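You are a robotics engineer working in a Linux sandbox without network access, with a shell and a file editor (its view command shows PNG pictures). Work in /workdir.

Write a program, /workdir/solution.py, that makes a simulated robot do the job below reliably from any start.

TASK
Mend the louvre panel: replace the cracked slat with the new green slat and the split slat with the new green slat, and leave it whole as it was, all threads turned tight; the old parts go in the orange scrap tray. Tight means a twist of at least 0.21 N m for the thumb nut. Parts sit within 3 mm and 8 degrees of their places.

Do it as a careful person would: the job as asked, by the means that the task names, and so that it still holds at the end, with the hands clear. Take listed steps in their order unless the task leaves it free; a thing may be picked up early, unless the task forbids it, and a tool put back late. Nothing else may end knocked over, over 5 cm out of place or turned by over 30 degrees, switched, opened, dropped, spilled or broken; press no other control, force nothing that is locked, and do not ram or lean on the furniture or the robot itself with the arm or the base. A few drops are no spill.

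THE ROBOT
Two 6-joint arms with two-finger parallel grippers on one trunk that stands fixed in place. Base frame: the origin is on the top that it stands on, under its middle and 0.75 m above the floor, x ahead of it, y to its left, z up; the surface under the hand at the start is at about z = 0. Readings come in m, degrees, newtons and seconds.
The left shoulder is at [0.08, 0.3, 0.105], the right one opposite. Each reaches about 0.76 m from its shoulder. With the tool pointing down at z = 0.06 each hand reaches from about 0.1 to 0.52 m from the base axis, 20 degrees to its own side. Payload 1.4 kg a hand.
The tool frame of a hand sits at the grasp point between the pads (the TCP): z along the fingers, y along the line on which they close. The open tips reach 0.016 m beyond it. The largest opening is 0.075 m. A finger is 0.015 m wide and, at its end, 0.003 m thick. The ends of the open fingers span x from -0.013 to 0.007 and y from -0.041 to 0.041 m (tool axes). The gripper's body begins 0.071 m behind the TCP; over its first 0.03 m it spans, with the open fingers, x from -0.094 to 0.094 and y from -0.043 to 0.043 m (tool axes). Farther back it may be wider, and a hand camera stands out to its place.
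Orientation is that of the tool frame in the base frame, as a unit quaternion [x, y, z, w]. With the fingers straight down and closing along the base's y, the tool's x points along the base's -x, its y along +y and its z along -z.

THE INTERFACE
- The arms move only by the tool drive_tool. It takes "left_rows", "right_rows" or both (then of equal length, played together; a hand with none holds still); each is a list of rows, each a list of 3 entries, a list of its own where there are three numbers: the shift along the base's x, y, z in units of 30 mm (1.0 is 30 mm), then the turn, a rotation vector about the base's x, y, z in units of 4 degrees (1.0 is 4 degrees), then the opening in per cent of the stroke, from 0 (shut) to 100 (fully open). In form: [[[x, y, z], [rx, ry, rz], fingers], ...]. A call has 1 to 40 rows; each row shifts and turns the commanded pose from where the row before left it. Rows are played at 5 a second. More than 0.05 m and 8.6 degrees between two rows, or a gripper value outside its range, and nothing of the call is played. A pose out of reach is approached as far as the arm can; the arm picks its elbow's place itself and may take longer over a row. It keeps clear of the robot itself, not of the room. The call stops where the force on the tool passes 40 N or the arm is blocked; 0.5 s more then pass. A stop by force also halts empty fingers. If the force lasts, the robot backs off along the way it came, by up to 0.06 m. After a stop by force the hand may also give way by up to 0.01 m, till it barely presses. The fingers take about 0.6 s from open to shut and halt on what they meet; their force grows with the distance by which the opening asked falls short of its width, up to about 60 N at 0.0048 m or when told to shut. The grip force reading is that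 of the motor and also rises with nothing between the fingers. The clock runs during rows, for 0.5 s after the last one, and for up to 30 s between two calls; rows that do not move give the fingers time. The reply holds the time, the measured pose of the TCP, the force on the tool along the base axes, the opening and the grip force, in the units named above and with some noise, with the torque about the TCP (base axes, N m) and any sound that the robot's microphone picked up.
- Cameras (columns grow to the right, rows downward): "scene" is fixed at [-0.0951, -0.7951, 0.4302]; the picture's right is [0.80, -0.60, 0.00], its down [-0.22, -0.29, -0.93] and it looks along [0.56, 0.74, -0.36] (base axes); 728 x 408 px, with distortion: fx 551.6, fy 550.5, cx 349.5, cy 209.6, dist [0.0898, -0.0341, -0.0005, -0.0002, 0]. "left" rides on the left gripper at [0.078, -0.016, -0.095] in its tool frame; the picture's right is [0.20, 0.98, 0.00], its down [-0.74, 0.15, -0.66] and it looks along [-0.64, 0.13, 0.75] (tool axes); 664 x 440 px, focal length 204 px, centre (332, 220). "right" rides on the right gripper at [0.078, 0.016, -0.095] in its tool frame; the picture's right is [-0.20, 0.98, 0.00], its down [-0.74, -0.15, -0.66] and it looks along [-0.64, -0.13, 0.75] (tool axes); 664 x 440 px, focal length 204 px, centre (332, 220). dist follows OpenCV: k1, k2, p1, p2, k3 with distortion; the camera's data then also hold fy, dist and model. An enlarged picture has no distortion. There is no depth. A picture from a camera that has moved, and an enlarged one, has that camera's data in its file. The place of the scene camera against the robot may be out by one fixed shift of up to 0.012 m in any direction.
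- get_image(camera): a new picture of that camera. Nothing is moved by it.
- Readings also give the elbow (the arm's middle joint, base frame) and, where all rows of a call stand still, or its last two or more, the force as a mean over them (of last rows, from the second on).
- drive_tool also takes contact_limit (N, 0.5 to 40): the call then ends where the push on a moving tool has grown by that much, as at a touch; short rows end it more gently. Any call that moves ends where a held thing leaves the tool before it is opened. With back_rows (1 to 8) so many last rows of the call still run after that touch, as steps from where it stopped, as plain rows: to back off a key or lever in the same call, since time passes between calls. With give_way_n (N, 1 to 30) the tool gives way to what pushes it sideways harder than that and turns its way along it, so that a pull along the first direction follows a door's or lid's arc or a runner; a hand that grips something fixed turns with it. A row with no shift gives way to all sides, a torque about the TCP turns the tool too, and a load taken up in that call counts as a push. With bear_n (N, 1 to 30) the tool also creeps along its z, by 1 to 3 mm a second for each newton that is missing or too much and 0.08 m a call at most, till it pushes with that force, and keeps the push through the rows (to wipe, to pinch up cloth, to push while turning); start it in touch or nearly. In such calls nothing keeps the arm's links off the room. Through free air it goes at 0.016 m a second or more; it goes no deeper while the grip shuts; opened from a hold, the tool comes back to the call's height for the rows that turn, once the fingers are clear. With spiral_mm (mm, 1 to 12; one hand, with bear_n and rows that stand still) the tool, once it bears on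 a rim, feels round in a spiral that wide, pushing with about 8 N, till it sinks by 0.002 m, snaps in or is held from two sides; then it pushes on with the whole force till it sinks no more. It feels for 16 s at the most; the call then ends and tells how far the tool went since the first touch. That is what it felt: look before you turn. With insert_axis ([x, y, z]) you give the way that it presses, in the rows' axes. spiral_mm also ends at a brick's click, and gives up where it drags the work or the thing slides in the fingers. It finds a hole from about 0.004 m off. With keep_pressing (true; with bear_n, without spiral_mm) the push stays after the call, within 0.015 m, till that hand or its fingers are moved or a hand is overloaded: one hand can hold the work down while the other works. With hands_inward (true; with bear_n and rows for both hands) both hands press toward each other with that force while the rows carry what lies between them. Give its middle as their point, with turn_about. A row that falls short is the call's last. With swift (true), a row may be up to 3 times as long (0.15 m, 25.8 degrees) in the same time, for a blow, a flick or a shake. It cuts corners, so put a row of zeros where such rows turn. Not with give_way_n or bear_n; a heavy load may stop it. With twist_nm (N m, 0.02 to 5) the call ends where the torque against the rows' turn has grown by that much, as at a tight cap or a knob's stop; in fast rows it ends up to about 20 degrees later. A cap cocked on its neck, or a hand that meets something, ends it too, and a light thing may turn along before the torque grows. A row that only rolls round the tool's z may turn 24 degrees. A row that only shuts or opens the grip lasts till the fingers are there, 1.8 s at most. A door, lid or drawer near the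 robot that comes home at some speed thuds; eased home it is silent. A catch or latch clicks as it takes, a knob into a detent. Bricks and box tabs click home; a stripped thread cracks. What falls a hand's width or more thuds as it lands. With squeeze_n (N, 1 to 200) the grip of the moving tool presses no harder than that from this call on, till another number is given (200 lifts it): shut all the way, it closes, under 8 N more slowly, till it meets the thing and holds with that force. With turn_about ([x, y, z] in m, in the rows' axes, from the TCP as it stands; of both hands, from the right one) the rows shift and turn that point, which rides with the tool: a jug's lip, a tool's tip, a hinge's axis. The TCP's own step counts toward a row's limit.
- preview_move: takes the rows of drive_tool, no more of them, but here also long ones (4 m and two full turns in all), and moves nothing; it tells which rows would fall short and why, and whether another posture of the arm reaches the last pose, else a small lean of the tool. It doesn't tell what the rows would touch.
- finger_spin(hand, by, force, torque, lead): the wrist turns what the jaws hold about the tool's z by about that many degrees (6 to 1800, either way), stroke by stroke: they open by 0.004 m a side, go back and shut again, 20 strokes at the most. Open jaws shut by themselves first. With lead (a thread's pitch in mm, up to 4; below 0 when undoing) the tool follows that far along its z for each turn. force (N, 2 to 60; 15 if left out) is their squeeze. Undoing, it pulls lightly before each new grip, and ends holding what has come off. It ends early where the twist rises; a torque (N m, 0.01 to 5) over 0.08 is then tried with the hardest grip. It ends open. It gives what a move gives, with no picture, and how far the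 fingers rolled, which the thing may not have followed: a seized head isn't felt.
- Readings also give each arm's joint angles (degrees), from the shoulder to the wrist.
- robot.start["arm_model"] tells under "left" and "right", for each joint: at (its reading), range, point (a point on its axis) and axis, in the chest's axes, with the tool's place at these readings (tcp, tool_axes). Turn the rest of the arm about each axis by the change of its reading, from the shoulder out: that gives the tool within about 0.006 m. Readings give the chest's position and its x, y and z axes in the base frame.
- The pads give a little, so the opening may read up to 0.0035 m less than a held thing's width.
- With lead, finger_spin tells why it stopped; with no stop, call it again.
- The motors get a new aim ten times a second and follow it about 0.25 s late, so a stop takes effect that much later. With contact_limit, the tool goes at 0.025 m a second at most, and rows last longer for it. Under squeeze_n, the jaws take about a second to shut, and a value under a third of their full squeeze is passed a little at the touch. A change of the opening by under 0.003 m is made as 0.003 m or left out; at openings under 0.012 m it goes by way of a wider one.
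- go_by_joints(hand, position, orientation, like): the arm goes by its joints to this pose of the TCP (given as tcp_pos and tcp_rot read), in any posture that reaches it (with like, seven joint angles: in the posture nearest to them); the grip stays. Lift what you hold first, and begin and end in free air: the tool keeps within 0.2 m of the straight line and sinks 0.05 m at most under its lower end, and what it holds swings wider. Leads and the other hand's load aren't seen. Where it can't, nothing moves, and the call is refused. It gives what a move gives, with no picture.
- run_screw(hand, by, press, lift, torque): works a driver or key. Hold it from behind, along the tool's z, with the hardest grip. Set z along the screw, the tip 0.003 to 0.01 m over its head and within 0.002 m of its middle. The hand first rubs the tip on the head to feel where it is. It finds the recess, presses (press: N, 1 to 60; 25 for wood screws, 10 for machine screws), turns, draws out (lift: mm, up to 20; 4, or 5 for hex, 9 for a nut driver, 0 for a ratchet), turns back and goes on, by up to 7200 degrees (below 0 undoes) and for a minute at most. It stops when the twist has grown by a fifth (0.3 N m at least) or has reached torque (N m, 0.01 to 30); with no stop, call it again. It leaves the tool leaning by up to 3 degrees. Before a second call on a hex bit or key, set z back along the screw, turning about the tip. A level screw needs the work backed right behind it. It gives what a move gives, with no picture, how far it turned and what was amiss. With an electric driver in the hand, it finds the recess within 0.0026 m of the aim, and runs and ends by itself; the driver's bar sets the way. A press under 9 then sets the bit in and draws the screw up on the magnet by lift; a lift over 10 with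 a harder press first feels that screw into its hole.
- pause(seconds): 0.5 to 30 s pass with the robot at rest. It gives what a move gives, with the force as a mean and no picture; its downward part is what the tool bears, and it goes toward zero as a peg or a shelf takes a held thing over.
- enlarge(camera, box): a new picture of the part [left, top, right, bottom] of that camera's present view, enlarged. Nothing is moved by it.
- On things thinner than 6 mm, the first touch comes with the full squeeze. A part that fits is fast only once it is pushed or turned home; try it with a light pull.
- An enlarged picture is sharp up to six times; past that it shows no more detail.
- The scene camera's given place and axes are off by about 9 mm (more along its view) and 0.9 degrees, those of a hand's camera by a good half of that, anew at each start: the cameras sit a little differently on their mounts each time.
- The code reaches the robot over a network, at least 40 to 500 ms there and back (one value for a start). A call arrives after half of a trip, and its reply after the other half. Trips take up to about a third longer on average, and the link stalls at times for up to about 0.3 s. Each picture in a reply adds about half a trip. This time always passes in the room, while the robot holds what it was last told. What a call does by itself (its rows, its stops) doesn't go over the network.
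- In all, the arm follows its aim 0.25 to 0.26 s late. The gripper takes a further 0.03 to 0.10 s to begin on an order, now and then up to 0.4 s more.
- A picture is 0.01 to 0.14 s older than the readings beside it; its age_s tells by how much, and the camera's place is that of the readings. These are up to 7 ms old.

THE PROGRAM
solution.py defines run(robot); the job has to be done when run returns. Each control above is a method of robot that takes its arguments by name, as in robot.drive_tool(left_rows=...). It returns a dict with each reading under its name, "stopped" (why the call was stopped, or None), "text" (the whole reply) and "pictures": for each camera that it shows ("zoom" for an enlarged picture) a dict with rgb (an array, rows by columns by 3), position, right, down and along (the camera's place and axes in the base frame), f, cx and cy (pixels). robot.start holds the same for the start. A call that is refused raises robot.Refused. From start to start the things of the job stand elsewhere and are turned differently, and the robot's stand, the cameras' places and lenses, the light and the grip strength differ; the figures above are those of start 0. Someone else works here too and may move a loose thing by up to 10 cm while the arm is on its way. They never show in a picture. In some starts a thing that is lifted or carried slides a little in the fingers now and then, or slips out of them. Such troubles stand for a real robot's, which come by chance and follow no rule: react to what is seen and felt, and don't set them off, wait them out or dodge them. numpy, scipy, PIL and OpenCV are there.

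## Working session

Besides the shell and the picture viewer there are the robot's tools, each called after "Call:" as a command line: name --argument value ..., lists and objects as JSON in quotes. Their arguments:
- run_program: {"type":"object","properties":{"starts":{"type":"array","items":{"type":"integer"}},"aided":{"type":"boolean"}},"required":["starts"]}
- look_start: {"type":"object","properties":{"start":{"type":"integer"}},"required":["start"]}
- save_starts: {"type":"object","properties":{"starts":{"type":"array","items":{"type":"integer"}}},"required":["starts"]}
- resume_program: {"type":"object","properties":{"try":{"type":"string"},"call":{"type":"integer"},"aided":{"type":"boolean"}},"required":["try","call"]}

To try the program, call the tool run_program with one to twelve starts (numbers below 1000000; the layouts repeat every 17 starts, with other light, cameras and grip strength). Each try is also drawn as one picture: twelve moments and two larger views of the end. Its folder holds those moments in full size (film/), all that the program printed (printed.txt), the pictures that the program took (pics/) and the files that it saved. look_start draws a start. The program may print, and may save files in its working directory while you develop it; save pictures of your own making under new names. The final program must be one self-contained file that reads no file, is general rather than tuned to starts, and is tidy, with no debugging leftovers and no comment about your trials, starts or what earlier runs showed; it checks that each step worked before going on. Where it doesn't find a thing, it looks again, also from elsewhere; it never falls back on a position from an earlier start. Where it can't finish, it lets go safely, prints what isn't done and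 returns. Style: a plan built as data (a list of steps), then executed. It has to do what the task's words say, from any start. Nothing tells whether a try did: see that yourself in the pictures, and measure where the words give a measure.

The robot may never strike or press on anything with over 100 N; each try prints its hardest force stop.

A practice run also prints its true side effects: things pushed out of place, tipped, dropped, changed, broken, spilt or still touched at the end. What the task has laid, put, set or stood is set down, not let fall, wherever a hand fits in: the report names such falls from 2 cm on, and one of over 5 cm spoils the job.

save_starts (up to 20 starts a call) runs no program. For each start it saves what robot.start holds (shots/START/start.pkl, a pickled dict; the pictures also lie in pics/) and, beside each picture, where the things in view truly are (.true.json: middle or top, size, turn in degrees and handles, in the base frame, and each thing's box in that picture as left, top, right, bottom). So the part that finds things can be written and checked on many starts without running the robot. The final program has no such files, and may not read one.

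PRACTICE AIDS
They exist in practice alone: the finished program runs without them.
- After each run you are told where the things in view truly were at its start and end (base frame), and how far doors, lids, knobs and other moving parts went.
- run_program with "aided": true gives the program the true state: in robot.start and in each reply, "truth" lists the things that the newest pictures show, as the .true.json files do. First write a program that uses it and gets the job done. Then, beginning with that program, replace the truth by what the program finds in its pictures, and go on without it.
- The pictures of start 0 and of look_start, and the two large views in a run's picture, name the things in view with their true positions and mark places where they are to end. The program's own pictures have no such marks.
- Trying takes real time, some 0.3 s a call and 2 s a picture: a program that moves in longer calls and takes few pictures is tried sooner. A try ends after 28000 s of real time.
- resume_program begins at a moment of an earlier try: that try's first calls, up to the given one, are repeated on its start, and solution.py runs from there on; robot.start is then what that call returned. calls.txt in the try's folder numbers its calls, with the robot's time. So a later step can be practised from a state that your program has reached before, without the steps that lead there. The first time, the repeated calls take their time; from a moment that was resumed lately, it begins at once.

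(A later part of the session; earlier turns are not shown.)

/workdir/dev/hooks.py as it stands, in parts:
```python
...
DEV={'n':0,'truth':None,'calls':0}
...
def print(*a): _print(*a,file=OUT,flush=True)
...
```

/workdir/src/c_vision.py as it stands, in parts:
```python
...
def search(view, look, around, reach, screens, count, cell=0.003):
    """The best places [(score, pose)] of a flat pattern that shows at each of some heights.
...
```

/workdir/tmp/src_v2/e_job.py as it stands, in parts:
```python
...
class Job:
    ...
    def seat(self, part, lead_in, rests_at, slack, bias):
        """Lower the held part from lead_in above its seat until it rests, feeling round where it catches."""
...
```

View /workdir/tmp/a.png

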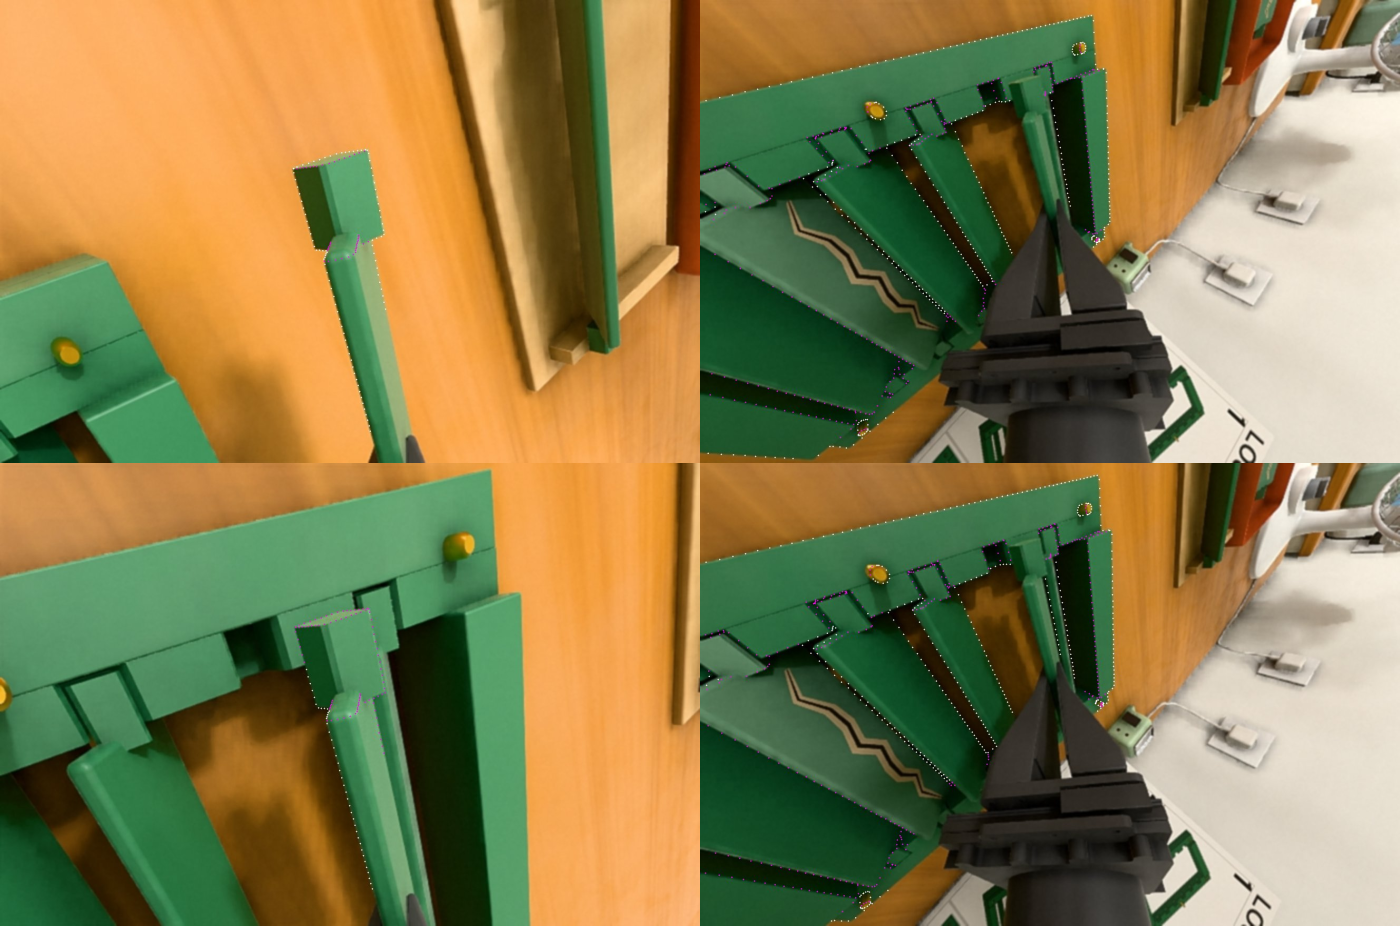

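```bash
cd /workdir && python3 - <<'E'
import re,glob,numpy as np
for kind in ('new slat','on the far strip|on the near strip','put on the far nut|put on the near nut'):
  print('##',kind)
  for f in sorted(glob.glob('runs/017_start*/out.txt')):
    if '46' in f and 'strip' in kind: continue
    t=open(f).read()
    for sec in t.split('=== step')[1:]:
        if not re.search(kind,sec.split('\n')[0]): continue
        for blk in re.findall(r'(?:DEV seat.*\n)+',sec):
            rows=[];
            for l in blk.strip().split('\n'):
                v=[float(x) for x in re.findall(r'-?\d+\.?\d*',l)]
                r='(%.1f %.1f h%.1f F%.0f T%.0f,%.0f)'%(v[0],v[1],v[2],v[8],v[9]*100,v[10]*100)
                if not rows or rows[-1]!=r: rows.append(r)
            print(f[14:16],' '.join(rows[:4]))
E
```

```text
## new slat
34 (0.3 0.7 h0.1 F3 T-10,19)
34 (0.1 -0.1 h-0.0 F4 T-7,1)
35 (0.2 -0.1 h0.9 F1 T-2,-9)
35 (-0.4 0.1 h4.6 F-0 T3,0) (-0.1 0.6 h0.4 F0 T2,0)
36 (1.7 0.8 h22.9 F2 T-1,-17) (1.8 1.5 h22.6 F3 T-3,-15) (2.8 3.7 h21.6 F2 T2,-13) (4.0 4.5 h20.7 F4 T7,-21)
36 (-0.0 0.3 h0.4 F2 T1,10)
36 (-1.0 0.3 h2.4 F0 T2,-3) (-1.1 0.2 h0.3 F-0 T4,-2)
37 (0.3 0.5 h0.3 F2 T3,10)
37 (0.9 0.5 h-0.7 F4 T-7,1)
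39 (1.1 -0.4 h9.7 F4 T-9,-30) (1.0 -0.5 h0.5 F2 T-11,-9)
39 (-0.6 1.1 h22.9 F3 T2,14) (-0.8 2.0 h22.7 F3 T7,14) (-1.7 4.6 h22.1 F3 T12,15) (-1.8 4.7 h21.2 F4 T9,21)
39 (-0.3 -0.0 h12.2 F1 T-1,-18) (0.8 -0.3 h1.8 F3 T-5,-23)
40 (-0.2 -0.0 h-0.2 F-0 T1,1)
40 (-0.5 1.0 h2.4 F0 T5,0) (-0.4 1.0 h-0.1 F0 T5,3)
41 (1.7 0.2 h24.8 F1 T-2,-12) (2.1 1.6 h24.7 F1 T-3,-19) (3.1 3.2 h23.6 F4 T-3,-20) (3.7 3.2 h22.8 F3 T6,-28)
41 (1.5 1.8 h24.8 F2 T-3,-21) (2.6 2.6 h24.3 F3 T-1,-16) (3.6 3.4 h23.3 F2 T1,-21) (4.0 4.5 h22.3 F4 T-2,-24)
41 (1.4 1.4 h24.3 F1 T0,-14) (2.8 2.4 h23.3 F2 T-2,-18) (3.6 4.1 h22.4 F2 T-3,-24) (4.5 5.7 h21.4 F4 T2,-30)
41 (1.4 1.0 h23.2 F2 T0,-13)
41 (0.1 2.7 h22.1 F2 T3,-20)
41 (-0.7 2.7 h20.2 F2 T3,-17)
41 (-1.4 3.6 h18.4 F2 T-2,-17)
41 (-2.2 3.6 h17.4 F5 T3,2)
41 (1.1 1.2 h21.5 F2 T-1,-13)
41 (2.3 1.3 h20.8 F2 T-6,-13)
41 (1.0 2.2 h18.6 F2 T-3,-15)
41 (-0.8 3.9 h17.2 F5 T0,-9)
41 (-0.5 6.1 h16.8 F4 T11,-1)
41 (0.6 0.3 h20.3 F3 T-1,-17)
41 (0.5 2.0 h18.7 F2 T0,-14)
41 (0.9 2.8 h17.6 F2 T-1,-18)
41 (-1.2 3.6 h16.8 F5 T3,-12)
41 (-2.0 4.2 h16.5 F4 T5,-4)
42 (-0.9 1.4 h10.8 F2 T4,15) (1.1 1.0 h-1.2 F5 T-6,7)
42 (-0.3 0.4 h-0.5 F1 T-1,12)
44 (1.8 1.6 h23.0 F2 T-7,-13) (3.0 3.7 h22.1 F4 T-3,-24) (3.3 5.0 h21.3 F4 T0,-24) (4.3 7.2 h20.7 F4 T1,-28)
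44 (1.2 2.3 h23.3 F2 T2,-13) (2.0 2.3 h22.5 F3 T-2,-16) (3.2 3.8 h21.5 F4 T-5,-21) (3.8 5.2 h21.0 F3 T-2,-27)
44 (-0.9 1.9 h23.7 F1 T10,15) (0.6 0.3 h-0.1 F2 T4,13)
44 (-1.5 1.0 h23.2 F0 T4,12) (-1.0 2.7 h23.2 F2 T5,13) (-1.8 4.1 h22.1 F2 T5,13) (-2.3 4.8 h20.8 F3 T15,13)
44 (-0.1 0.7 h-0.6 F2 T1,6)
46 (-0.5 0.3 h8.9 F3 T-2,15) (-0.4 0.7 h-0.4 F4 T2,8)
46 (0.1 -0.4 h16.4 F2 T-6,9) (-1.0 -2.4 h14.0 F2 T1,11) (0.0 -2.3 h3.5 F5 T2,24) (0.3 -0.9 h1.6 F4 T1,12)
## on the far strip|on the near strip
34 (-0.9 -0.4 h11.3 F2 T-18,3) (-1.5 -0.5 h10.5 F3 T-24,0) (-1.0 -0.4 h9.5 F3 T-16,2) (-1.5 -0.7 h8.4 F4 T-28,4)
34 (1.0 0.1 h6.8 F4 T16,-1) (-0.1 0.2 h6.7 F5 T16,5) (-0.3 0.1 h6.4 F7 T6,1) (-0.9 -0.3 h6.5 F7 T11,5)
34 (-0.6 -0.6 h9.6 F2 T-13,-1) (-0.4 -0.7 h8.9 F2 T-15,-4) (-0.4 -1.3 h6.7 F4 T-19,-2) (0.9 -0.4 h0.7 F4 T4,7)
35 (0.1 -0.9 h2.9 F4 T3,4) (-0.1 -1.1 h2.8 F6 T2,8) (-0.3 -1.2 h2.7 F4 T12,2) (-0.5 -0.3 h-1.4 F4 T3,8)
35 (-0.2 -0.1 h9.5 F2 T16,-2) (1.3 0.6 h5.8 F5 T7,4) (0.8 0.2 h5.6 F8 T8,6) (0.8 0.1 h5.7 F6 T1,1)
35 (-0.3 0.0 h0.2 F4 T4,8)
36 (-0.5 -0.8 h-0.3 F5 T-2,12)
36 (-0.6 0.5 h12.1 F1 T-14,-6) (-0.5 -0.0 h6.0 F2 T-14,-5) (-0.3 0.0 h5.7 F6 T10,-10) (0.1 0.0 h5.6 F5 T4,-4)
36 (0.6 0.7 h5.4 F3 T2,0) (0.9 0.6 h5.2 F6 T14,-14) (0.2 0.3 h5.1 F6 T9,-9) (-1.0 0.1 h5.3 F6 T2,-5)
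36 (-0.5 0.0 h0.4 F7 T5,13)
37 (-0.6 -0.0 h-0.9 F4 T-2,9)
37 (0.0 0.5 h10.6 F5 T4,-6) (-0.2 0.3 h10.4 F6 T3,-10) (-0.5 0.0 h10.2 F7 T2,-6) (-0.4 0.1 h10.2 F9 T-1,-3)
37 (-0.0 0.2 h9.0 F5 T15,-5) (0.3 0.8 h5.7 F8 T1,6) (-0.2 0.3 h5.8 F7 T0,5) (-0.2 0.3 h5.8 F6 T8,3)
37 (0.3 0.5 h9.2 F3 T10,-2) (-0.4 0.3 h5.8 F7 T5,8) (-1.6 1.2 h0.8 F4 T6,11)
39 (-0.0 -0.6 h0.3 F5 T5,10)
39 (-0.2 1.0 h7.5 F2 T-17,3) (0.6 0.4 h0.8 F5 T2,-6)
40 (-0.3 -0.2 h9.9 F4 T8,3) (-0.5 -0.6 h10.3 F3 T5,1) (-0.6 -0.0 h1.0 F5 T6,2)
40 (-1.1 0.4 h13.7 F2 T25,-8) (-1.2 0.6 h12.7 F3 T25,-3) (-1.1 0.3 h10.9 F5 T25,-8) (-1.5 0.1 h9.6 F5 T16,-11)
40 (0.2 -0.3 h2.5 F5 T10,6) (-0.3 -0.1 h2.4 F7 T3,10) (-0.6 -0.2 h2.6 F5 T4,-2) (-0.7 -0.1 h2.5 F6 T9,7)
40 (0.8 -0.5 h12.4 F4 T3,-5) (0.7 -0.4 h12.4 F6 T14,-10) (0.2 -0.3 h12.4 F5 T6,-7) (-0.0 -0.4 h12.3 F4 T11,-10)
40 (0.4 0.4 h10.6 F4 T15,-2) (0.3 0.7 h7.6 F6 T9,0) (0.0 0.5 h7.6 F6 T12,0) (-0.2 0.5 h7.6 F7 T2,1)
40 (0.7 -0.3 h0.3 F4 T12,1)
42 (-0.6 -0.4 h9.9 F2 T-16,4) (-0.2 0.3 h9.4 F2 T-20,7) (-0.6 -0.4 h8.1 F2 T-15,2) (0.0 -0.4 h0.4 F3 T2,4)
42 (0.1 -0.2 h0.7 F3 T2,6)
44 (-0.1 -0.1 h-0.2 F5 T8,4)
44 (0.2 0.8 h1.2 F5 T10,3)
## put on the far nut|put on the near nut
34 (0.7 -0.5 h6.4 F-1 T13,-35)
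34 (-0.0 0.9 h7.0 F2 T3,-19)
36 (0.5 -0.6 h5.7 F3 T-8,28)
36 (-0.4 -0.3 h6.5 F-1 T0,-28)
37 (-0.4 0.3 h11.4 F3 T1,-3) (0.0 -0.3 h11.3 F4 T1,1) (-0.5 -1.3 h5.4 F3 T5,47)
37 (0.3 -0.2 h12.2 F3 T4,-1) (0.3 -0.3 h12.2 F4 T-1,6) (0.1 -0.5 h6.4 F5 T-5,5)
39 (0.3 0.7 h6.8 F2 T9,32)
39 (-0.4 -0.4 h6.6 F4 T4,-12)
40 (-0.5 -0.1 h5.6 F-0 T14,-13)
40 (0.4 0.5 h13.4 F4 T4,-5) (0.4 0.3 h13.3 F4 T3,4) (0.7 0.2 h13.3 F4 T1,2) (1.0 -0.1 h13.3 F5 T8,-5)
40 (-0.4 -0.1 h6.9 F2 T-8,-15)
42 (-0.1 -0.0 h5.8 F2 T9,23)
42 (-0.2 -0.6 h6.4 F3 T2,0)
44 (-0.7 0.1 h5.8 F0 T-3,23)
44 (-0.3 -0.1 h6.3 F1 T-4,25)
```

```bash
cd /workdir && wc -l src/*.py && cat mk.py && cat src/a_geom.py src/b_parts.py
```

```text
  188 src/a_geom.py
   79 src/b_parts.py
  323 src/c_vision.py
  274 src/d_arm.py
  247 src/e_room.py
  644 src/f_job.py
   47 src/g_plan.py
 1802 total
"""mk.py [run call] [last=N] [extra.py]: build a development solution.py"""
import sys,glob,base64,ast
a=sys.argv[1:]; last=[x for x in a if x.startswith('last=')]; extra=[x for x in a if x.endswith('.py')]; a=[x for x in a if x not in last+extra]
res=None
if a: res=(int(a[1]),base64.b64encode(open(f'runs/{a[0]}/state_{int(a[1]):04d}.pkl','rb').read()).decode())
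s=''.join(open(f).read() for f in sorted(glob.glob('src/*.py')))+'\n'+open('dev/hooks.py').read()+''.join(open(f).read() for f in extra)+f'RESUME={res!r}\nLAST={last[0][5:] if last else None}\n'+open('dev/run.py').read()
ast.parse(s); open('solution.py','w').write(s)
import copy
from collections import namedtuple
from contextlib import suppress
from itertools import islice

import cv2
import numpy as np
from scipy.optimize import least_squares
from scipy.spatial import ConvexHull
from scipy.spatial.transform import Rotation

MM = 0.001


class Failed(Exception):
    """A step could not be done."""


# ---------------------------------------------------------------- rigid motions (4 x 4 matrices)

def from_twist(v):
    """The motion for a shift and a rotation vector, or a stack of motions for rows of them."""
    v = np.array(v, float)
    T = np.tile(np.eye(4), v.shape[:-1] + (1, 1))
    T[..., :3, :3] = Rotation.from_rotvec(v[..., 3:].copy()).as_matrix()
    T[..., :3, 3] = v[..., :3]
    return T


def to_twist(T):
    return np.r_[T[:3, 3], Rotation.from_matrix(T[:3, :3]).as_rotvec()]


def shift(x=0.0, y=0.0, z=0.0):
    return from_twist([x, y, z, 0, 0, 0])


def turn(x=0.0, y=0.0, z=0.0):
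    """Rotation by a rotation vector in degrees."""
    return from_twist(np.r_[0, 0, 0, np.radians([x, y, z])])


def inv(T):
    out = np.eye(4)
    out[:3, :3] = T[:3, :3].T
    out[:3, 3] = -T[:3, :3].T @ T[:3, 3]
    return out


def apply(T, points):
    return np.asarray(points, float) @ T[:3, :3].T + T[:3, 3]


def gap(A, B):
    """Shift and rotation vector, along the base axes, that lead from pose A to pose B."""
    return np.r_[B[:3, 3] - A[:3, 3], Rotation.from_matrix(B[:3, :3] @ A[:3, :3].T).as_rotvec()]


def distance(A, B, lever=0.12):
    """The larger of the shift between two poses and what their turn does at the end of a lever."""
    step = gap(A, B)
    return max(np.linalg.norm(step[:3]), lever * np.linalg.norm(step[3:]))


def heading(T):
    return np.degrees(np.arctan2(T[1, 0], T[0, 0]))


def tilt(T):
    return np.degrees(np.arccos(np.clip(T[2, 2], -1, 1)))


def flat(x, y, yaw=0.0, z=0.0):
    return shift(x, y, z) @ turn(z=yaw)


def level(T, z=0.0):
    return flat(T[0, 3], T[1, 3], heading(T), z)


def raised(T, height):
    return shift(z=height) @ T


def at_height(T, z):
    return raised(T, z - T[2, 3])


DOWN = turn(y=180)
UP = np.array([0.0, 0.0, 1.0])


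def lean(tool):
    """How far a tool is from pointing straight down."""
    return 180 - tilt(tool)


# ---------------------------------------------------------------- convex solids

PLAIN, GREEN, ORANGE, BRASS, LID, HOLE, HAND = range(7)
GREENNESS = np.array([-0.25, 0.45, -0.45, -0.25, -0.12, np.nan, np.nan])


class Solid:
    """A convex solid: corners, face planes, and edges as (corner, corner, face, face, smooth)."""

    def __init__(self, corners, normals, offsets, edges, colour):
        self.corners, self.normals, self.offsets = corners, normals, offsets
        self.edges, self.colour = edges, colour

    def moved(self, T):
        out = copy.copy(self)
        out.corners = apply(T, self.corners)
        out.normals = self.normals @ T[:3, :3].T
        out.offsets = self.offsets + out.normals @ T[:3, 3]
        return out


def moved(solids, T):
    return [s.moved(T) for s in solids]


def prism(outline, z, colour, smooth=False):
    """An anticlockwise outline drawn out between the heights z."""
    outline = np.array(outline, float)
    n = len(outline)
    corners = np.vstack([np.c_[outline, np.full(n, h)] for h in sorted(z)])
    along = np.roll(outline, -1, 0) - outline
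    sides = np.c_[along[:, 1], -along[:, 0], np.zeros(n)] / np.linalg.norm(along, axis=1)[:, None]
    normals = np.vstack([sides, [0, 0, -1], [0, 0, 1]])
    offsets = (normals * corners[[*range(n), 0, n]]).sum(1)
    edges = []
    for i in range(n):
        j = (i + 1) % n
        edges += [(i, j, i, n, False), (n + i, n + j, i, n + 1, False), (j, n + j, i, j, smooth)]
    return Solid(corners, normals, offsets, edges, colour)


def box(x, y, z, colour=GREEN):
    (x0, x1), (y0, y1) = sorted(x), sorted(y)
    return prism([(x0, y0), (x1, y0), (x1, y1), (x0, y1)], z, colour)


def cylinder(x, y, radius, z, colour=BRASS, sides=12):
    a = np.arange(sides) * 2 * np.pi / sides
    radius = radius * 2 / (1 + np.cos(np.pi / sides))
    return prism(np.c_[x + radius * np.cos(a), y + radius * np.sin(a)], z, colour, smooth=True)


def hull(points, colour=HAND):
    points = np.array(points, float)
    planes = np.unique(ConvexHull(points).equations.round(9), axis=0)
    return Solid(points, planes[:, :3], -planes[:, 3], [], colour)


def cast(solids, eye, rays):
    """For each ray: the depth of the first solid it meets, its index (or -1) and the normal there."""
    depth = np.full(len(rays), 9.0)
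    index = np.full(len(rays), -1)
    normal = np.zeros((len(rays), 3))
    for k, solid in enumerate(solids):
        slope = rays @ solid.normals.T
        slope[np.abs(slope) < 1e-12] = 1e-12
        t = (solid.offsets - solid.normals @ eye) / slope
        entries = np.where(slope < 0, t, -1)
        enter, leave = entries.max(1), np.where(slope > 0, t, 9).min(1)
        hit = (0 < enter) & (enter < leave) & (enter < depth)
        depth[hit], index[hit], normal[hit] = enter[hit], k, solid.normals[entries[hit].argmax(1)]
    return depth, index, normal


def overlap(points, solids):
    """How deep the deepest of some points lies in the table or in one of the solids."""
    low = points[points[:, 2] < max([0] + [s.corners[:, 2].max() for s in solids])]
    return max([-points[:, 2].min()] + [(s.offsets - low @ s.normals.T).min(1).max(initial=-1) for s in solids])


def edge_points(solids, spacing):
    """Points along the edges of solids, each with its direction, its two faces' normals and its edge's smoothness."""
    found = []
    for solid in solids:
        for a, b, f, g, smooth in solid.edges:
            start, along = solid.corners[a], solid.corners[b] - solid.corners[a]
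            n = max(1, round(np.linalg.norm(along) / spacing))
            found += [(start + (i + 0.5) / n * along, along / n, solid.normals[f], solid.normals[g], smooth) for i in range(n)]
    return [np.array(column) for column in zip(*found)]


# ---------------------------------------------------------------- the parts
# Frame axes: x along the slats, y along the strips, z up from the table, origin between the studs.

STUD_X, STUD_TOP = 0.090, 0.049
RAIL_TOP, STRIP_TOP = 0.027, 0.037
DOWEL_Y = 0.130
SLAT_Y = [0.04 * (i - 2.5) for i in range(6)]
SLAT_Z, SLAT_LEAN = 0.021, 40.0
TRAY_FLOOR, REST_Z = 0.004, 0.030


def both(a):
    return -a, a


def frame_solids():
    notches = [-0.15] + [y + side for y in SLAT_Y for side in both(0.0078)] + [0.15]
    solids = []
    for s in both(1):
        solids += [box((s * 0.0872, s * 0.105), both(0.15), (0, RAIL_TOP)),
                   box((s * 0.075, s * 0.0873), both(0.15), (0, 0.015)),
                   box(both(0.0748), (s * 0.124, s * 0.15), (0, 0.0366)),
                   cylinder(s * STUD_X, 0, 0.003, (RAIL_TOP, STUD_TOP - MM))]
        solids += [box((s * 0.075, s * 0.0873), tooth, (0.014, RAIL_TOP)) for tooth in zip(notches[::2], notches[1::2])]
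        solids += [cylinder(s * STUD_X, y, 0.0028, (RAIL_TOP, 0.0342)) for y in both(DOWEL_Y)]
    return solids


def bar(half_x, half_y, corner, z):
    """A green bar along z with its long edges taken off by the steps in corner."""
    half = [(half_x - dx, half_y - dy) for dx, dy in corner]
    half += [(-x, y) for x, y in half[::-1]]
    return prism(np.r_[half, np.negative(half)], z, GREEN, smooth=True)


def slat_solids():
    plate = bar(0.022, 0.003, [(0, 0.0018), (0.0005, 0.0005), (0.0018, 0)], both(0.073))
    tenons = [bar(0.006, 0.006, [(0, 0.0011), (0.0011, 0)], (s * 0.071, s * 0.0861)) for s in both(1)]
    return moved([plate], turn(x=SLAT_LEAN) @ turn(y=90)) + moved(tenons, turn(y=90))


def strip_solids():
    holes = [cylinder(x, 0, 0.0037, (0.009, 0.01001), HOLE) for x in (-DOWEL_Y, 0, DOWEL_Y)]
    return [box(both(0.148), both(0.0145), (0, 0.01))] + holes


def nut_solids():
    return [cylinder(0, 0, 0.014, (0.0056, 0.0134), sides=24), cylinder(0, 0, 0.0133, (0.013, 0.014), LID, sides=24),
            cylinder(0, 0, 0.0074, (0, 0.0057), sides=16), cylinder(0, 0, 0.0034, (0.013, 0.01401), HOLE)]


def tray_solids():
    walls = [box((s * 0.112, s * 0.115), both(0.075), (0, 0.03), ORANGE) for s in both(1)]
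    walls += [box(both(0.115), (s * 0.072, s * 0.075), (0, 0.03), ORANGE) for s in both(1)]
    return walls + [box(both(0.114), both(0.074), (0, TRAY_FLOOR), ORANGE)]


def rest_solids():
    bars = [box((s * 0.077, s * 0.087), both(0.049), (0, 0.024), PLAIN) for s in both(1)]
    return bars + [box(both(0.1), both(0.065), (0, 0.006), PLAIN)]


def hand_solids(opening):
    """Slightly oversized fingers and palm in the tool frame."""
    sections = [((-0.011, 0.0085), 0.0035, 0.0168), ((-0.085, 0.010), 0.0235, -0.060), ((-0.085, 0.010), 0.0235, -0.08)]
    fingers = [hull([(x, s * (opening / 2 + y), z) for xs, thick, z in sections for x in xs for y in (-0.0008, thick)])
               for s in both(1)]
    return fingers + [hull([(x, y, z) for x in (-0.094, 0.011) for y in both(0.045) for z in (-0.065, -0.2)])]


def hand_points(opening):
    """Points all over the fingers, the gripper's body and the camera, in the tool frame."""
    bulk = [box(both(0.094), both(0.043), (-0.071, -0.11)), box((0.06, 0.1), both(0.04), (-0.08, -0.125))]
    u = np.array([0, 0.03, 0.08, 0.15, 0.3, 0.5])[:, None, None, None]
    return np.vstack([(u * s.corners + (1 - u) * s.corners[:, None]).reshape(-1, 3) for s in hand_solids(opening)[:2] + bulk])


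def corners(solids):
    return np.vstack([solid.corners for solid in solids])
```

```bash
cd /workdir && cat src/c_vision.py
```

```text
# ---------------------------------------------------------------- pictures

class View:
    """A picture of a hand camera, with the readings of its arm."""

    def __init__(self, picture, arm):
        self.arm = arm
        self.image = cv2.GaussianBlur(np.asarray(picture["rgb"], np.float32), (0, 0), 0.7)
        self.size = np.array(self.image.shape[1::-1])
        self.f, self.centre = picture["f"], np.array([picture["cx"], picture["cy"]])
        self.read = camera_pose(picture) @ inv(arm.given_mount)
        self.joints, self.opening = arm.joints, arm.opening

    @property
    def tool(self):
        return self.arm.true_pose(self.read, self.joints)

    @property
    def camera(self):
        return self.tool @ self.arm.mount

    def pixels(self, local):
        """Pixels of points that are given in the camera's frame."""
        return local[..., :2] / np.maximum(local[..., 2:], 1e-4) * self.f + self.centre

    def rays(self, pixels):
        return np.c_[(pixels - self.centre) / self.f, np.ones(len(pixels))]

    def inside(self, local, margin=4):
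        pixels = self.pixels(local)
        return (local[:, 2] > 0.02) & (pixels > margin).all(1) & (pixels < self.size - margin).all(1)

    def sample(self, pixels):
        grid = np.float32(pixels - 0.5)
        return cv2.remap(self.image, grid, None, cv2.INTER_LINEAR, borderMode=cv2.BORDER_REPLICATE)

    def hand(self):
        return moved(hand_solids(self.opening), self.tool)

    def colours(self, points, screens=()):
        """The colours at a grid of points in the room, and which of them are in sight."""
        camera = self.camera
        local = apply(inv(camera), points)
        seen = self.inside(local.reshape(-1, 3))
        rays = points.reshape(-1, 3)[seen] - camera[:3, 3]
        seen[seen] = cast(self.hand() + list(screens), camera[:3, 3], rays)[0] > 0.995
        return self.sample(self.pixels(local)), seen.reshape(points.shape[:-1])


def camera_pose(picture):
    T = shift(*picture["position"])
    T[:3, :3] = Rotation.from_matrix(np.c_[picture["right"], picture["down"], picture["along"]]).as_matrix()
    return T


def greenness(rgb):
    return (rgb[..., 1] - rgb[..., 0]) / (rgb[..., 1] + rgb[..., 0] + 20)


def hue(rgb):
    red, green, blue = np.moveaxis(rgb, -1, 0)
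    return np.degrees(np.arctan2(np.sqrt(3) * (green - blue), 2 * red - green - blue))


def table_like(rgb):
    """How far the hue lies from that of the table (degrees), and whether the colour is as full as the table's."""
    fullness = (rgb[..., 0] - rgb[..., 2]) / (rgb[..., 0] + 10)
    wood = (fullness > 0.35) & (np.abs(hue(rgb) - 35) < 12)
    if not wood.any():
        return hue(rgb), wood
    return hue(rgb) - np.median(hue(rgb)[wood]), fullness > 0.5 * np.median(fullness[wood])


def is_bare(rgb):
    off, full = table_like(rgb)
    return full & (np.abs(off) < 10)


def is_green(rgb):
    return np.clip(greenness(rgb) / 0.1, -1, 1)


def is_orange(rgb):
    off, full = table_like(rgb)
    return np.where(full & (off < -10) & (rgb[..., 0] > 60), 1.0, np.minimum(is_green(rgb), 0))


def is_brass(rgb):
    off, full = table_like(rgb)
    return np.where(full & (off < 30), np.clip(off / 5 - 1, -1, 1), -1.0)


# ---------------------------------------------------------------- coarse search in a view from above

def search(view, look, around, reach, screens, count, cell=0.003):
    """The best places [(score, pose)] of a flat pattern that shows at each of some heights.

    tell(colours) is +1 on the thing's colour and -1 elsewhere. The pattern is a list of
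    (half length in x, half length in y, expected value), each painted over the one before.
    """
    tell, patches, heights, yaws = look[:4]
    radius = int(np.hypot(*patches[0][:2]) / cell) + 1
    steps = np.arange(-int(reach / cell) - radius, int(reach / cell) + radius + 1) * cell
    x, y = np.meshgrid(around[0] + steps, around[1] + steps, indexing="ij")
    layers = [view.colours(np.dstack([x, y, np.full_like(x, height)]), screens) for height in heights]
    plan = np.float32(np.min([tell(colours) * seen for colours, seen in layers], 0))
    u, v = np.mgrid[-radius:radius + 1, -radius:radius + 1] * cell
    scores = []
    for yaw in np.radians(yaws):
        a, b = u * np.cos(yaw) + v * np.sin(yaw), v * np.cos(yaw) - u * np.sin(yaw)
        pattern = np.zeros(u.shape, np.float32)
        for half_x, half_y, value in patches:
            pattern[(np.abs(a) <= half_x) & (np.abs(b) <= half_y)] = value
        for side in (pattern > 0, pattern < 0):
            pattern[side] /= 2 * side.sum()
        scores.append(cv2.matchTemplate(plan, pattern, cv2.TM_CCORR))
    best, best_yaw = np.max(scores, 0), np.argmax(scores, 0)
    x, y = x[radius:-radius, radius:-radius], y[radius:-radius, radius:-radius]
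    found = []
    for _ in range(count):
        k = np.unravel_index(best.argmax(), best.shape)
        found.append((float(best[k]), flat(x[k], y[k], yaws[best_yaw[k]])))
        best[np.hypot(x - x[k], y - y[k]) < 0.03] = -1
    return found


# ---------------------------------------------------------------- fitting a model to the edges in pictures

def model_edges(view, solids, others, pose):
    """Points on the visible edges of a model, their pixels and normals, and the step in greenness across them."""
    to_camera = inv(view.camera) @ pose
    eye = inv(to_camera)[:3, 3]
    points, tangents, owners = [], [], []
    for k, solid in enumerate(solids):
        faces_eye = solid.normals @ eye > solid.offsets
        for a, b, f, g, smooth in solid.edges:
            if faces_eye[f] != faces_eye[g] or (faces_eye[f] and not smooth):
                start, along = solid.corners[a], solid.corners[b] - solid.corners[a]
                length = np.linalg.norm(along) / np.linalg.norm(start + along / 2 - eye) * view.f
                n = int(np.clip(round(length / 5), 1, 150))
                points.append(start + (np.arange(n)[:, None] + 0.5) / n * along)
                tangents += [along] * n
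                owners += [k] * n
    points, tangents, owners = np.vstack([np.zeros((0, 3))] + points), np.reshape(tangents, (-1, 3)), np.array(owners)
    keep = view.inside(apply(to_camera, points))
    points, tangents, owners = points[keep], tangents[keep] @ to_camera[:3, :3].T, owners[keep]
    local = apply(to_camera, points)
    pixels = view.pixels(local)
    along = tangents[:, :2] * local[:, 2:] - local[:, :2] * tangents[:, 2:]
    normals = along[:, ::-1] * [1, -1] / (np.linalg.norm(along, axis=1)[:, None] + 1e-12)

    scene = solids + moved(view.hand() + list(others), inv(pose))
    colours = np.array([s.colour for s in scene] + [PLAIN])
    (depth_a, hit_a, face_a), (depth_b, hit_b, face_b) = [
        cast(scene, eye, view.rays(pixels + 0.8 * s * normals) @ to_camera[:3, :3]) for s in both(1)]
    slack = 1.5 * MM + 4 * local[:, 2] / view.f
    keep = ((hit_a == owners) | (hit_b == owners)) & (np.minimum(depth_a, depth_b) > local[:, 2] - slack)
    keep &= (colours[hit_a] != HAND) & (colours[hit_b] != HAND)
    keep &= (np.abs(depth_a - depth_b) > slack) | ((face_a * face_b).sum(1) < 0.85) | (colours[hit_a] != colours[hit_b])
    green_step = np.nan_to_num(GREENNESS[colours[hit_b]] - GREENNESS[colours[hit_a]])
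    return points[keep], pixels[keep], normals[keep], green_step[keep]


def picture_edges(view, pixels, normals, green_step, reach):
    """Offsets and strengths of the three clearest edges across each model edge point."""
    steps = np.arange(-reach - 1.5, reach + 1.51, 0.5)
    across = pixels[:, None] + steps[None, :, None] * normals[:, None]
    along = (normals[:, ::-1] * [-1, 1])[:, None]
    profile = np.mean([view.sample(across + a * along) for a in (-1.5, 0, 1.5)], 0)
    slope = np.linalg.norm(profile[:, 2:] - profile[:, :-2], axis=2)
    before, here, after = slope[:, :-2], slope[:, 1:-1], slope[:, 2:]
    peak = (here > before) & (here >= after)
    offsets = steps[2:-2] + peak * 0.25 * (after - before) / (np.abs(2 * here - before - after) + 1e-6)
    contrast = here / np.sqrt(profile[:, 2:-2].mean(2) + 10)
    green = np.pad(greenness(profile), ((0, 0), (2, 2)), mode="edge")
    agrees = np.clip((green[:, 8:] - green[:, :-8]) / (0.3 * green_step[:, None] + 1e-9), 0, 1)
    strength = peak * np.clip((contrast - 0.2) / 0.8, 0, 1) * np.where(green_step[:, None] != 0, agrees, 0.6)
    order = np.argsort(-strength - 1e-4 * here * peak, axis=1)[:, :3]
    return np.take_along_axis(offsets, order, 1), np.take_along_axis(strength, order, 1)


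def fit(views, solids, guess, spread, others=(), reaches=(6, 3, 1.5)):
    """The pose of a model that fits the views, and the share of its edges that is found there.

    The share is that of the worst supported direction of motion, so it is low for a half match.
    spread: how far the pose may lie from the guess, along and about its own axes (mm, degrees).
    reaches: how far edges are looked for in each round (mm).
    """
    prior = np.diag(np.r_[np.array(spread[:3]) * MM, np.radians(spread[3:])] ** -2.0)
    pose, share = guess, 0.0
    for reach_mm in reaches:
        measured = []
        for view in views:
            points, pixels, normals, green_step = model_edges(view, solids, others, pose)
            keep = (green_step != 0) | (reach_mm < 5) | (np.count_nonzero(green_step) < 30)
            if keep.sum() >= 8:
                points, pixels, normals, green_step = points[keep], pixels[keep], normals[keep], green_step[keep]
                to_camera = inv(view.camera)
                reach = max(2.5, round(reach_mm * MM * view.f / np.median(apply(to_camera @ pose, points)[:, 2])))
                telling = (green_step != 0) | (np.count_nonzero(green_step) < 30)
                measured.append((view, to_camera, reach, points, pixels, normals, telling,
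                                 *picture_edges(view, pixels, normals, green_step, reach)))
        if sum(len(entry[3]) for entry in measured) < 20:
            return pose, 0.0
        for narrowing in np.geomspace(0.7, 0.15, 6):
            H, b = prior.copy(), -prior @ to_twist(inv(guess) @ pose)
            expected, found = prior.copy(), prior.copy()
            for view, to_camera, reach, points, pixels, normals, telling, offsets, strengths in measured:
                sigma = max(reach * narrowing, 0.6)
                local = apply(to_camera @ pose, points)
                misses = offsets - ((view.pixels(local) - pixels) * normals).sum(1)[:, None]
                weights = strengths / (1 + (misses / sigma) ** 2) ** 2
                pick = np.arange(len(points)), weights.argmax(1)
                pull = np.c_[normals, -(normals * local[:, :2]).sum(1) / local[:, 2]] * view.f / local[:, 2:]
                pull = pull @ (to_camera @ pose)[:3, :3]
                J = np.c_[pull, np.cross(points, pull)]
                weight = weights[pick] / max(sigma, 1.5) ** 2
                H += J.T @ (J * weight[:, None])
                b += J.T @ (weight * misses[pick])
                near = np.abs(misses[pick]) < np.maximum(1.5, MM * view.f / local[:, 2])
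                near &= telling & (strengths[pick] > 0.1)
                expected += J[telling].T @ J[telling]
                found += J[near].T @ J[near]
            pose = pose @ from_twist(np.linalg.solve(H, b))
        share = float(np.linalg.eigvals(np.linalg.solve(expected, found)).real.min())
    return pose, share



# ---------------------------------------------------------------- wide search in all six freedoms

DIRECTIONS = 8


def edge_distances(view, tell, known):
    """For each direction and pixel: how far it is to an edge beside a thing's colour that known solids do not explain."""
    blur = 0.5 + view.f / 800
    root = cv2.GaussianBlur(np.sqrt(view.image + 25), (0, 0), blur)
    slopes = np.array([cv2.Sobel(root, cv2.CV_32F, *order) for order in ((1, 0), (0, 1))]) * 100 * blur
    dx, dy = np.take_along_axis(slopes, (slopes ** 2).sum(0).argmax(2)[None, ..., None], 3)[..., 0]
    least = max(50, 3.5 * np.percentile(np.hypot(dx, dy), 40))
    edges = cv2.Canny(np.int16(dx), np.int16(dy), least, 1.8 * least, L2gradient=True) > 0
    coloured = (tell(view.image) > 0) & (view.image.max(2) > 30)
    edges &= cv2.dilate(np.uint8(coloured), np.ones((2 * round(view.f / 70) + 1,) * 2)) > 0
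    _, pixels, normals, _ = model_edges(view, list(known), (), np.eye(4))
    maps = []
    for direction in np.arange(DIRECTIONS) * np.pi / DIRECTIONS:
        along, limit = np.array([-np.sin(direction), np.cos(direction)]), np.sin(np.pi / DIRECTIONS)
        blank = np.uint8(~edges | (np.abs(dx * along[0] + dy * along[1]) > limit * np.hypot(dx, dy)))
        strokes = pixels[np.abs(normals @ along) < 1.5 * limit][:, None] + np.outer(both(4), along)
        cv2.polylines(blank, list(np.int32(strokes)), False, 1, max(5, round(view.f / 90)))
        maps.append(cv2.distanceTransform(blank, cv2.DIST_L2, 3))
    return np.array(maps)


def edge_match(views, maps, model, poses, slack):
    """For a stack of poses: the share of a model's outline that lies within about slack of edges in the views."""
    points, tangents, first, second, smooth = model
    matched, total = 0, 1e-9
    for view, distances in zip(views, maps):
        to_camera = inv(view.camera) @ poses
        R, t = np.float32(to_camera[:, :3, :3]), np.float32(to_camera[:, :3, 3:])
        eye = -(R * t).sum(1)
        faces = [eye @ normals.T > (normals * points).sum(1) for normals in (first, second)]
        (x, y, z), (dx, dy, dz) = np.swapaxes(R @ np.float32(points.T) + t, 0, 1), np.swapaxes(R @ np.float32(tangents.T), 0, 1)
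        z = np.maximum(z, 0.02)
        du, dv = dx - x / z * dz, dy - y / z * dz
        length = np.hypot(du, dv) * ((faces[0] != faces[1]) | (faces[0] & ~smooth))
        u, v = [np.clip(a / z * view.f + c, 0, n - 1).astype(int) for a, c, n in zip((x, y), view.centre, view.size)]
        k = np.round(np.arctan2(-du, dv) / np.pi * DIRECTIONS).astype(int) % DIRECTIONS
        near = 1 / (1 + (distances[k, v, u] * z / (view.f * slack)) ** 2)
        inside = (0 < u) & (u < view.size[0] - 1) & (0 < v) & (v < view.size[1] - 1)
        matched, total = matched + (length * np.where(inside, near, 0.25)).sum(1), total + length.sum(1)
    return matched / total


def support(views, maps, solids, pose, others):
    """How much of a model's visible outline lies on edges in the views, less a third of all of it."""
    total = 0.0
    for view, distances in zip(views, maps):
        points, pixels, normals, _ = model_edges(view, solids, others, pose)
        scale = apply(inv(view.camera) @ pose, points)[:, 2] / view.f
        k = np.round(np.arctan2(normals[:, 1], normals[:, 0]) / np.pi * DIRECTIONS).astype(int) % DIRECTIONS
        miss = distances[k, np.int32(pixels[:, 1]), np.int32(pixels[:, 0])] / np.maximum(1.5, 0.6 * MM / scale)
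        total += (scale * (1 / (1 + miss ** 2) - 1 / 3)).sum()
    return total


def seek(views, solids, tell, guesses, spread, others):
    """The pose of a model, anywhere near one of some guesses, and its share as in fit.

    spread: how far it may lie from a guess, along and about the model's own axes (mm, degrees).
    """
    random = np.random.default_rng(0)
    maps = [edge_distances(view, tell, others) for view in views]
    model = edge_points(solids, 0.008)
    size = np.ptp(model[0], axis=0)
    wide = np.r_[np.array(spread[:3]) * MM, np.radians(spread[3:])]
    narrow = np.minimum(wide, np.r_[np.maximum(size / 30, 2 * MM), 6 * MM / (size.sum() - size)])

    def match(poses, slack):
        parts = np.array_split(poses.reshape(-1, 4, 4), poses.size // 8000 + 1)
        return np.concatenate([edge_match(views, maps, model, part, slack) for part in parts]).reshape(poses.shape[:-2])

    fits = [(0.0, guesses[0], 0.0)]
    for guess in guesses:
        poses = guess @ from_twist(random.normal(size=(6000, 6)) * wide)
        poses = poses[np.argsort(-match(poses, 4 * MM))[:32]]
        for scale in np.geomspace(2, 0.3, 24):
            steps = random.normal(size=(20, 6)) * narrow * scale * (random.random((20, 6)) < 0.5)
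            tries = poses[:, None] @ from_twist(np.r_[np.zeros((1, 6)), steps])
            scores = match(tries, 2 * MM * scale ** 0.7)
            poses = tries[np.arange(len(tries)), scores.argmax(1)]
        tried = []
        for pose in poses[np.argsort(-scores.max(1))]:
            fresh = len(tried) < 3 and all(distance(pose, other, 0.03) > 4 * MM for other in tried)
            if fresh and overlap(apply(pose, model[0]), others) < 8 * MM:
                tried.append(pose)
                pose, share = fit(views, solids, pose, np.minimum(spread, 8), others, (3, 1.5, 1.5))
                if overlap(apply(pose, model[0]), others) < 5 * MM:
                    fits.append((support(views, maps, solids, pose, others), pose, share))
    print("DEV seek", [v.n for v in views], [("%.3f %.2f" % (m, s), fmt(p)) for m, p, s in sorted(fits, key=lambda entry: -entry[0])[:3]])
    return max(fits, key=lambda entry: entry[0])[1:]
```

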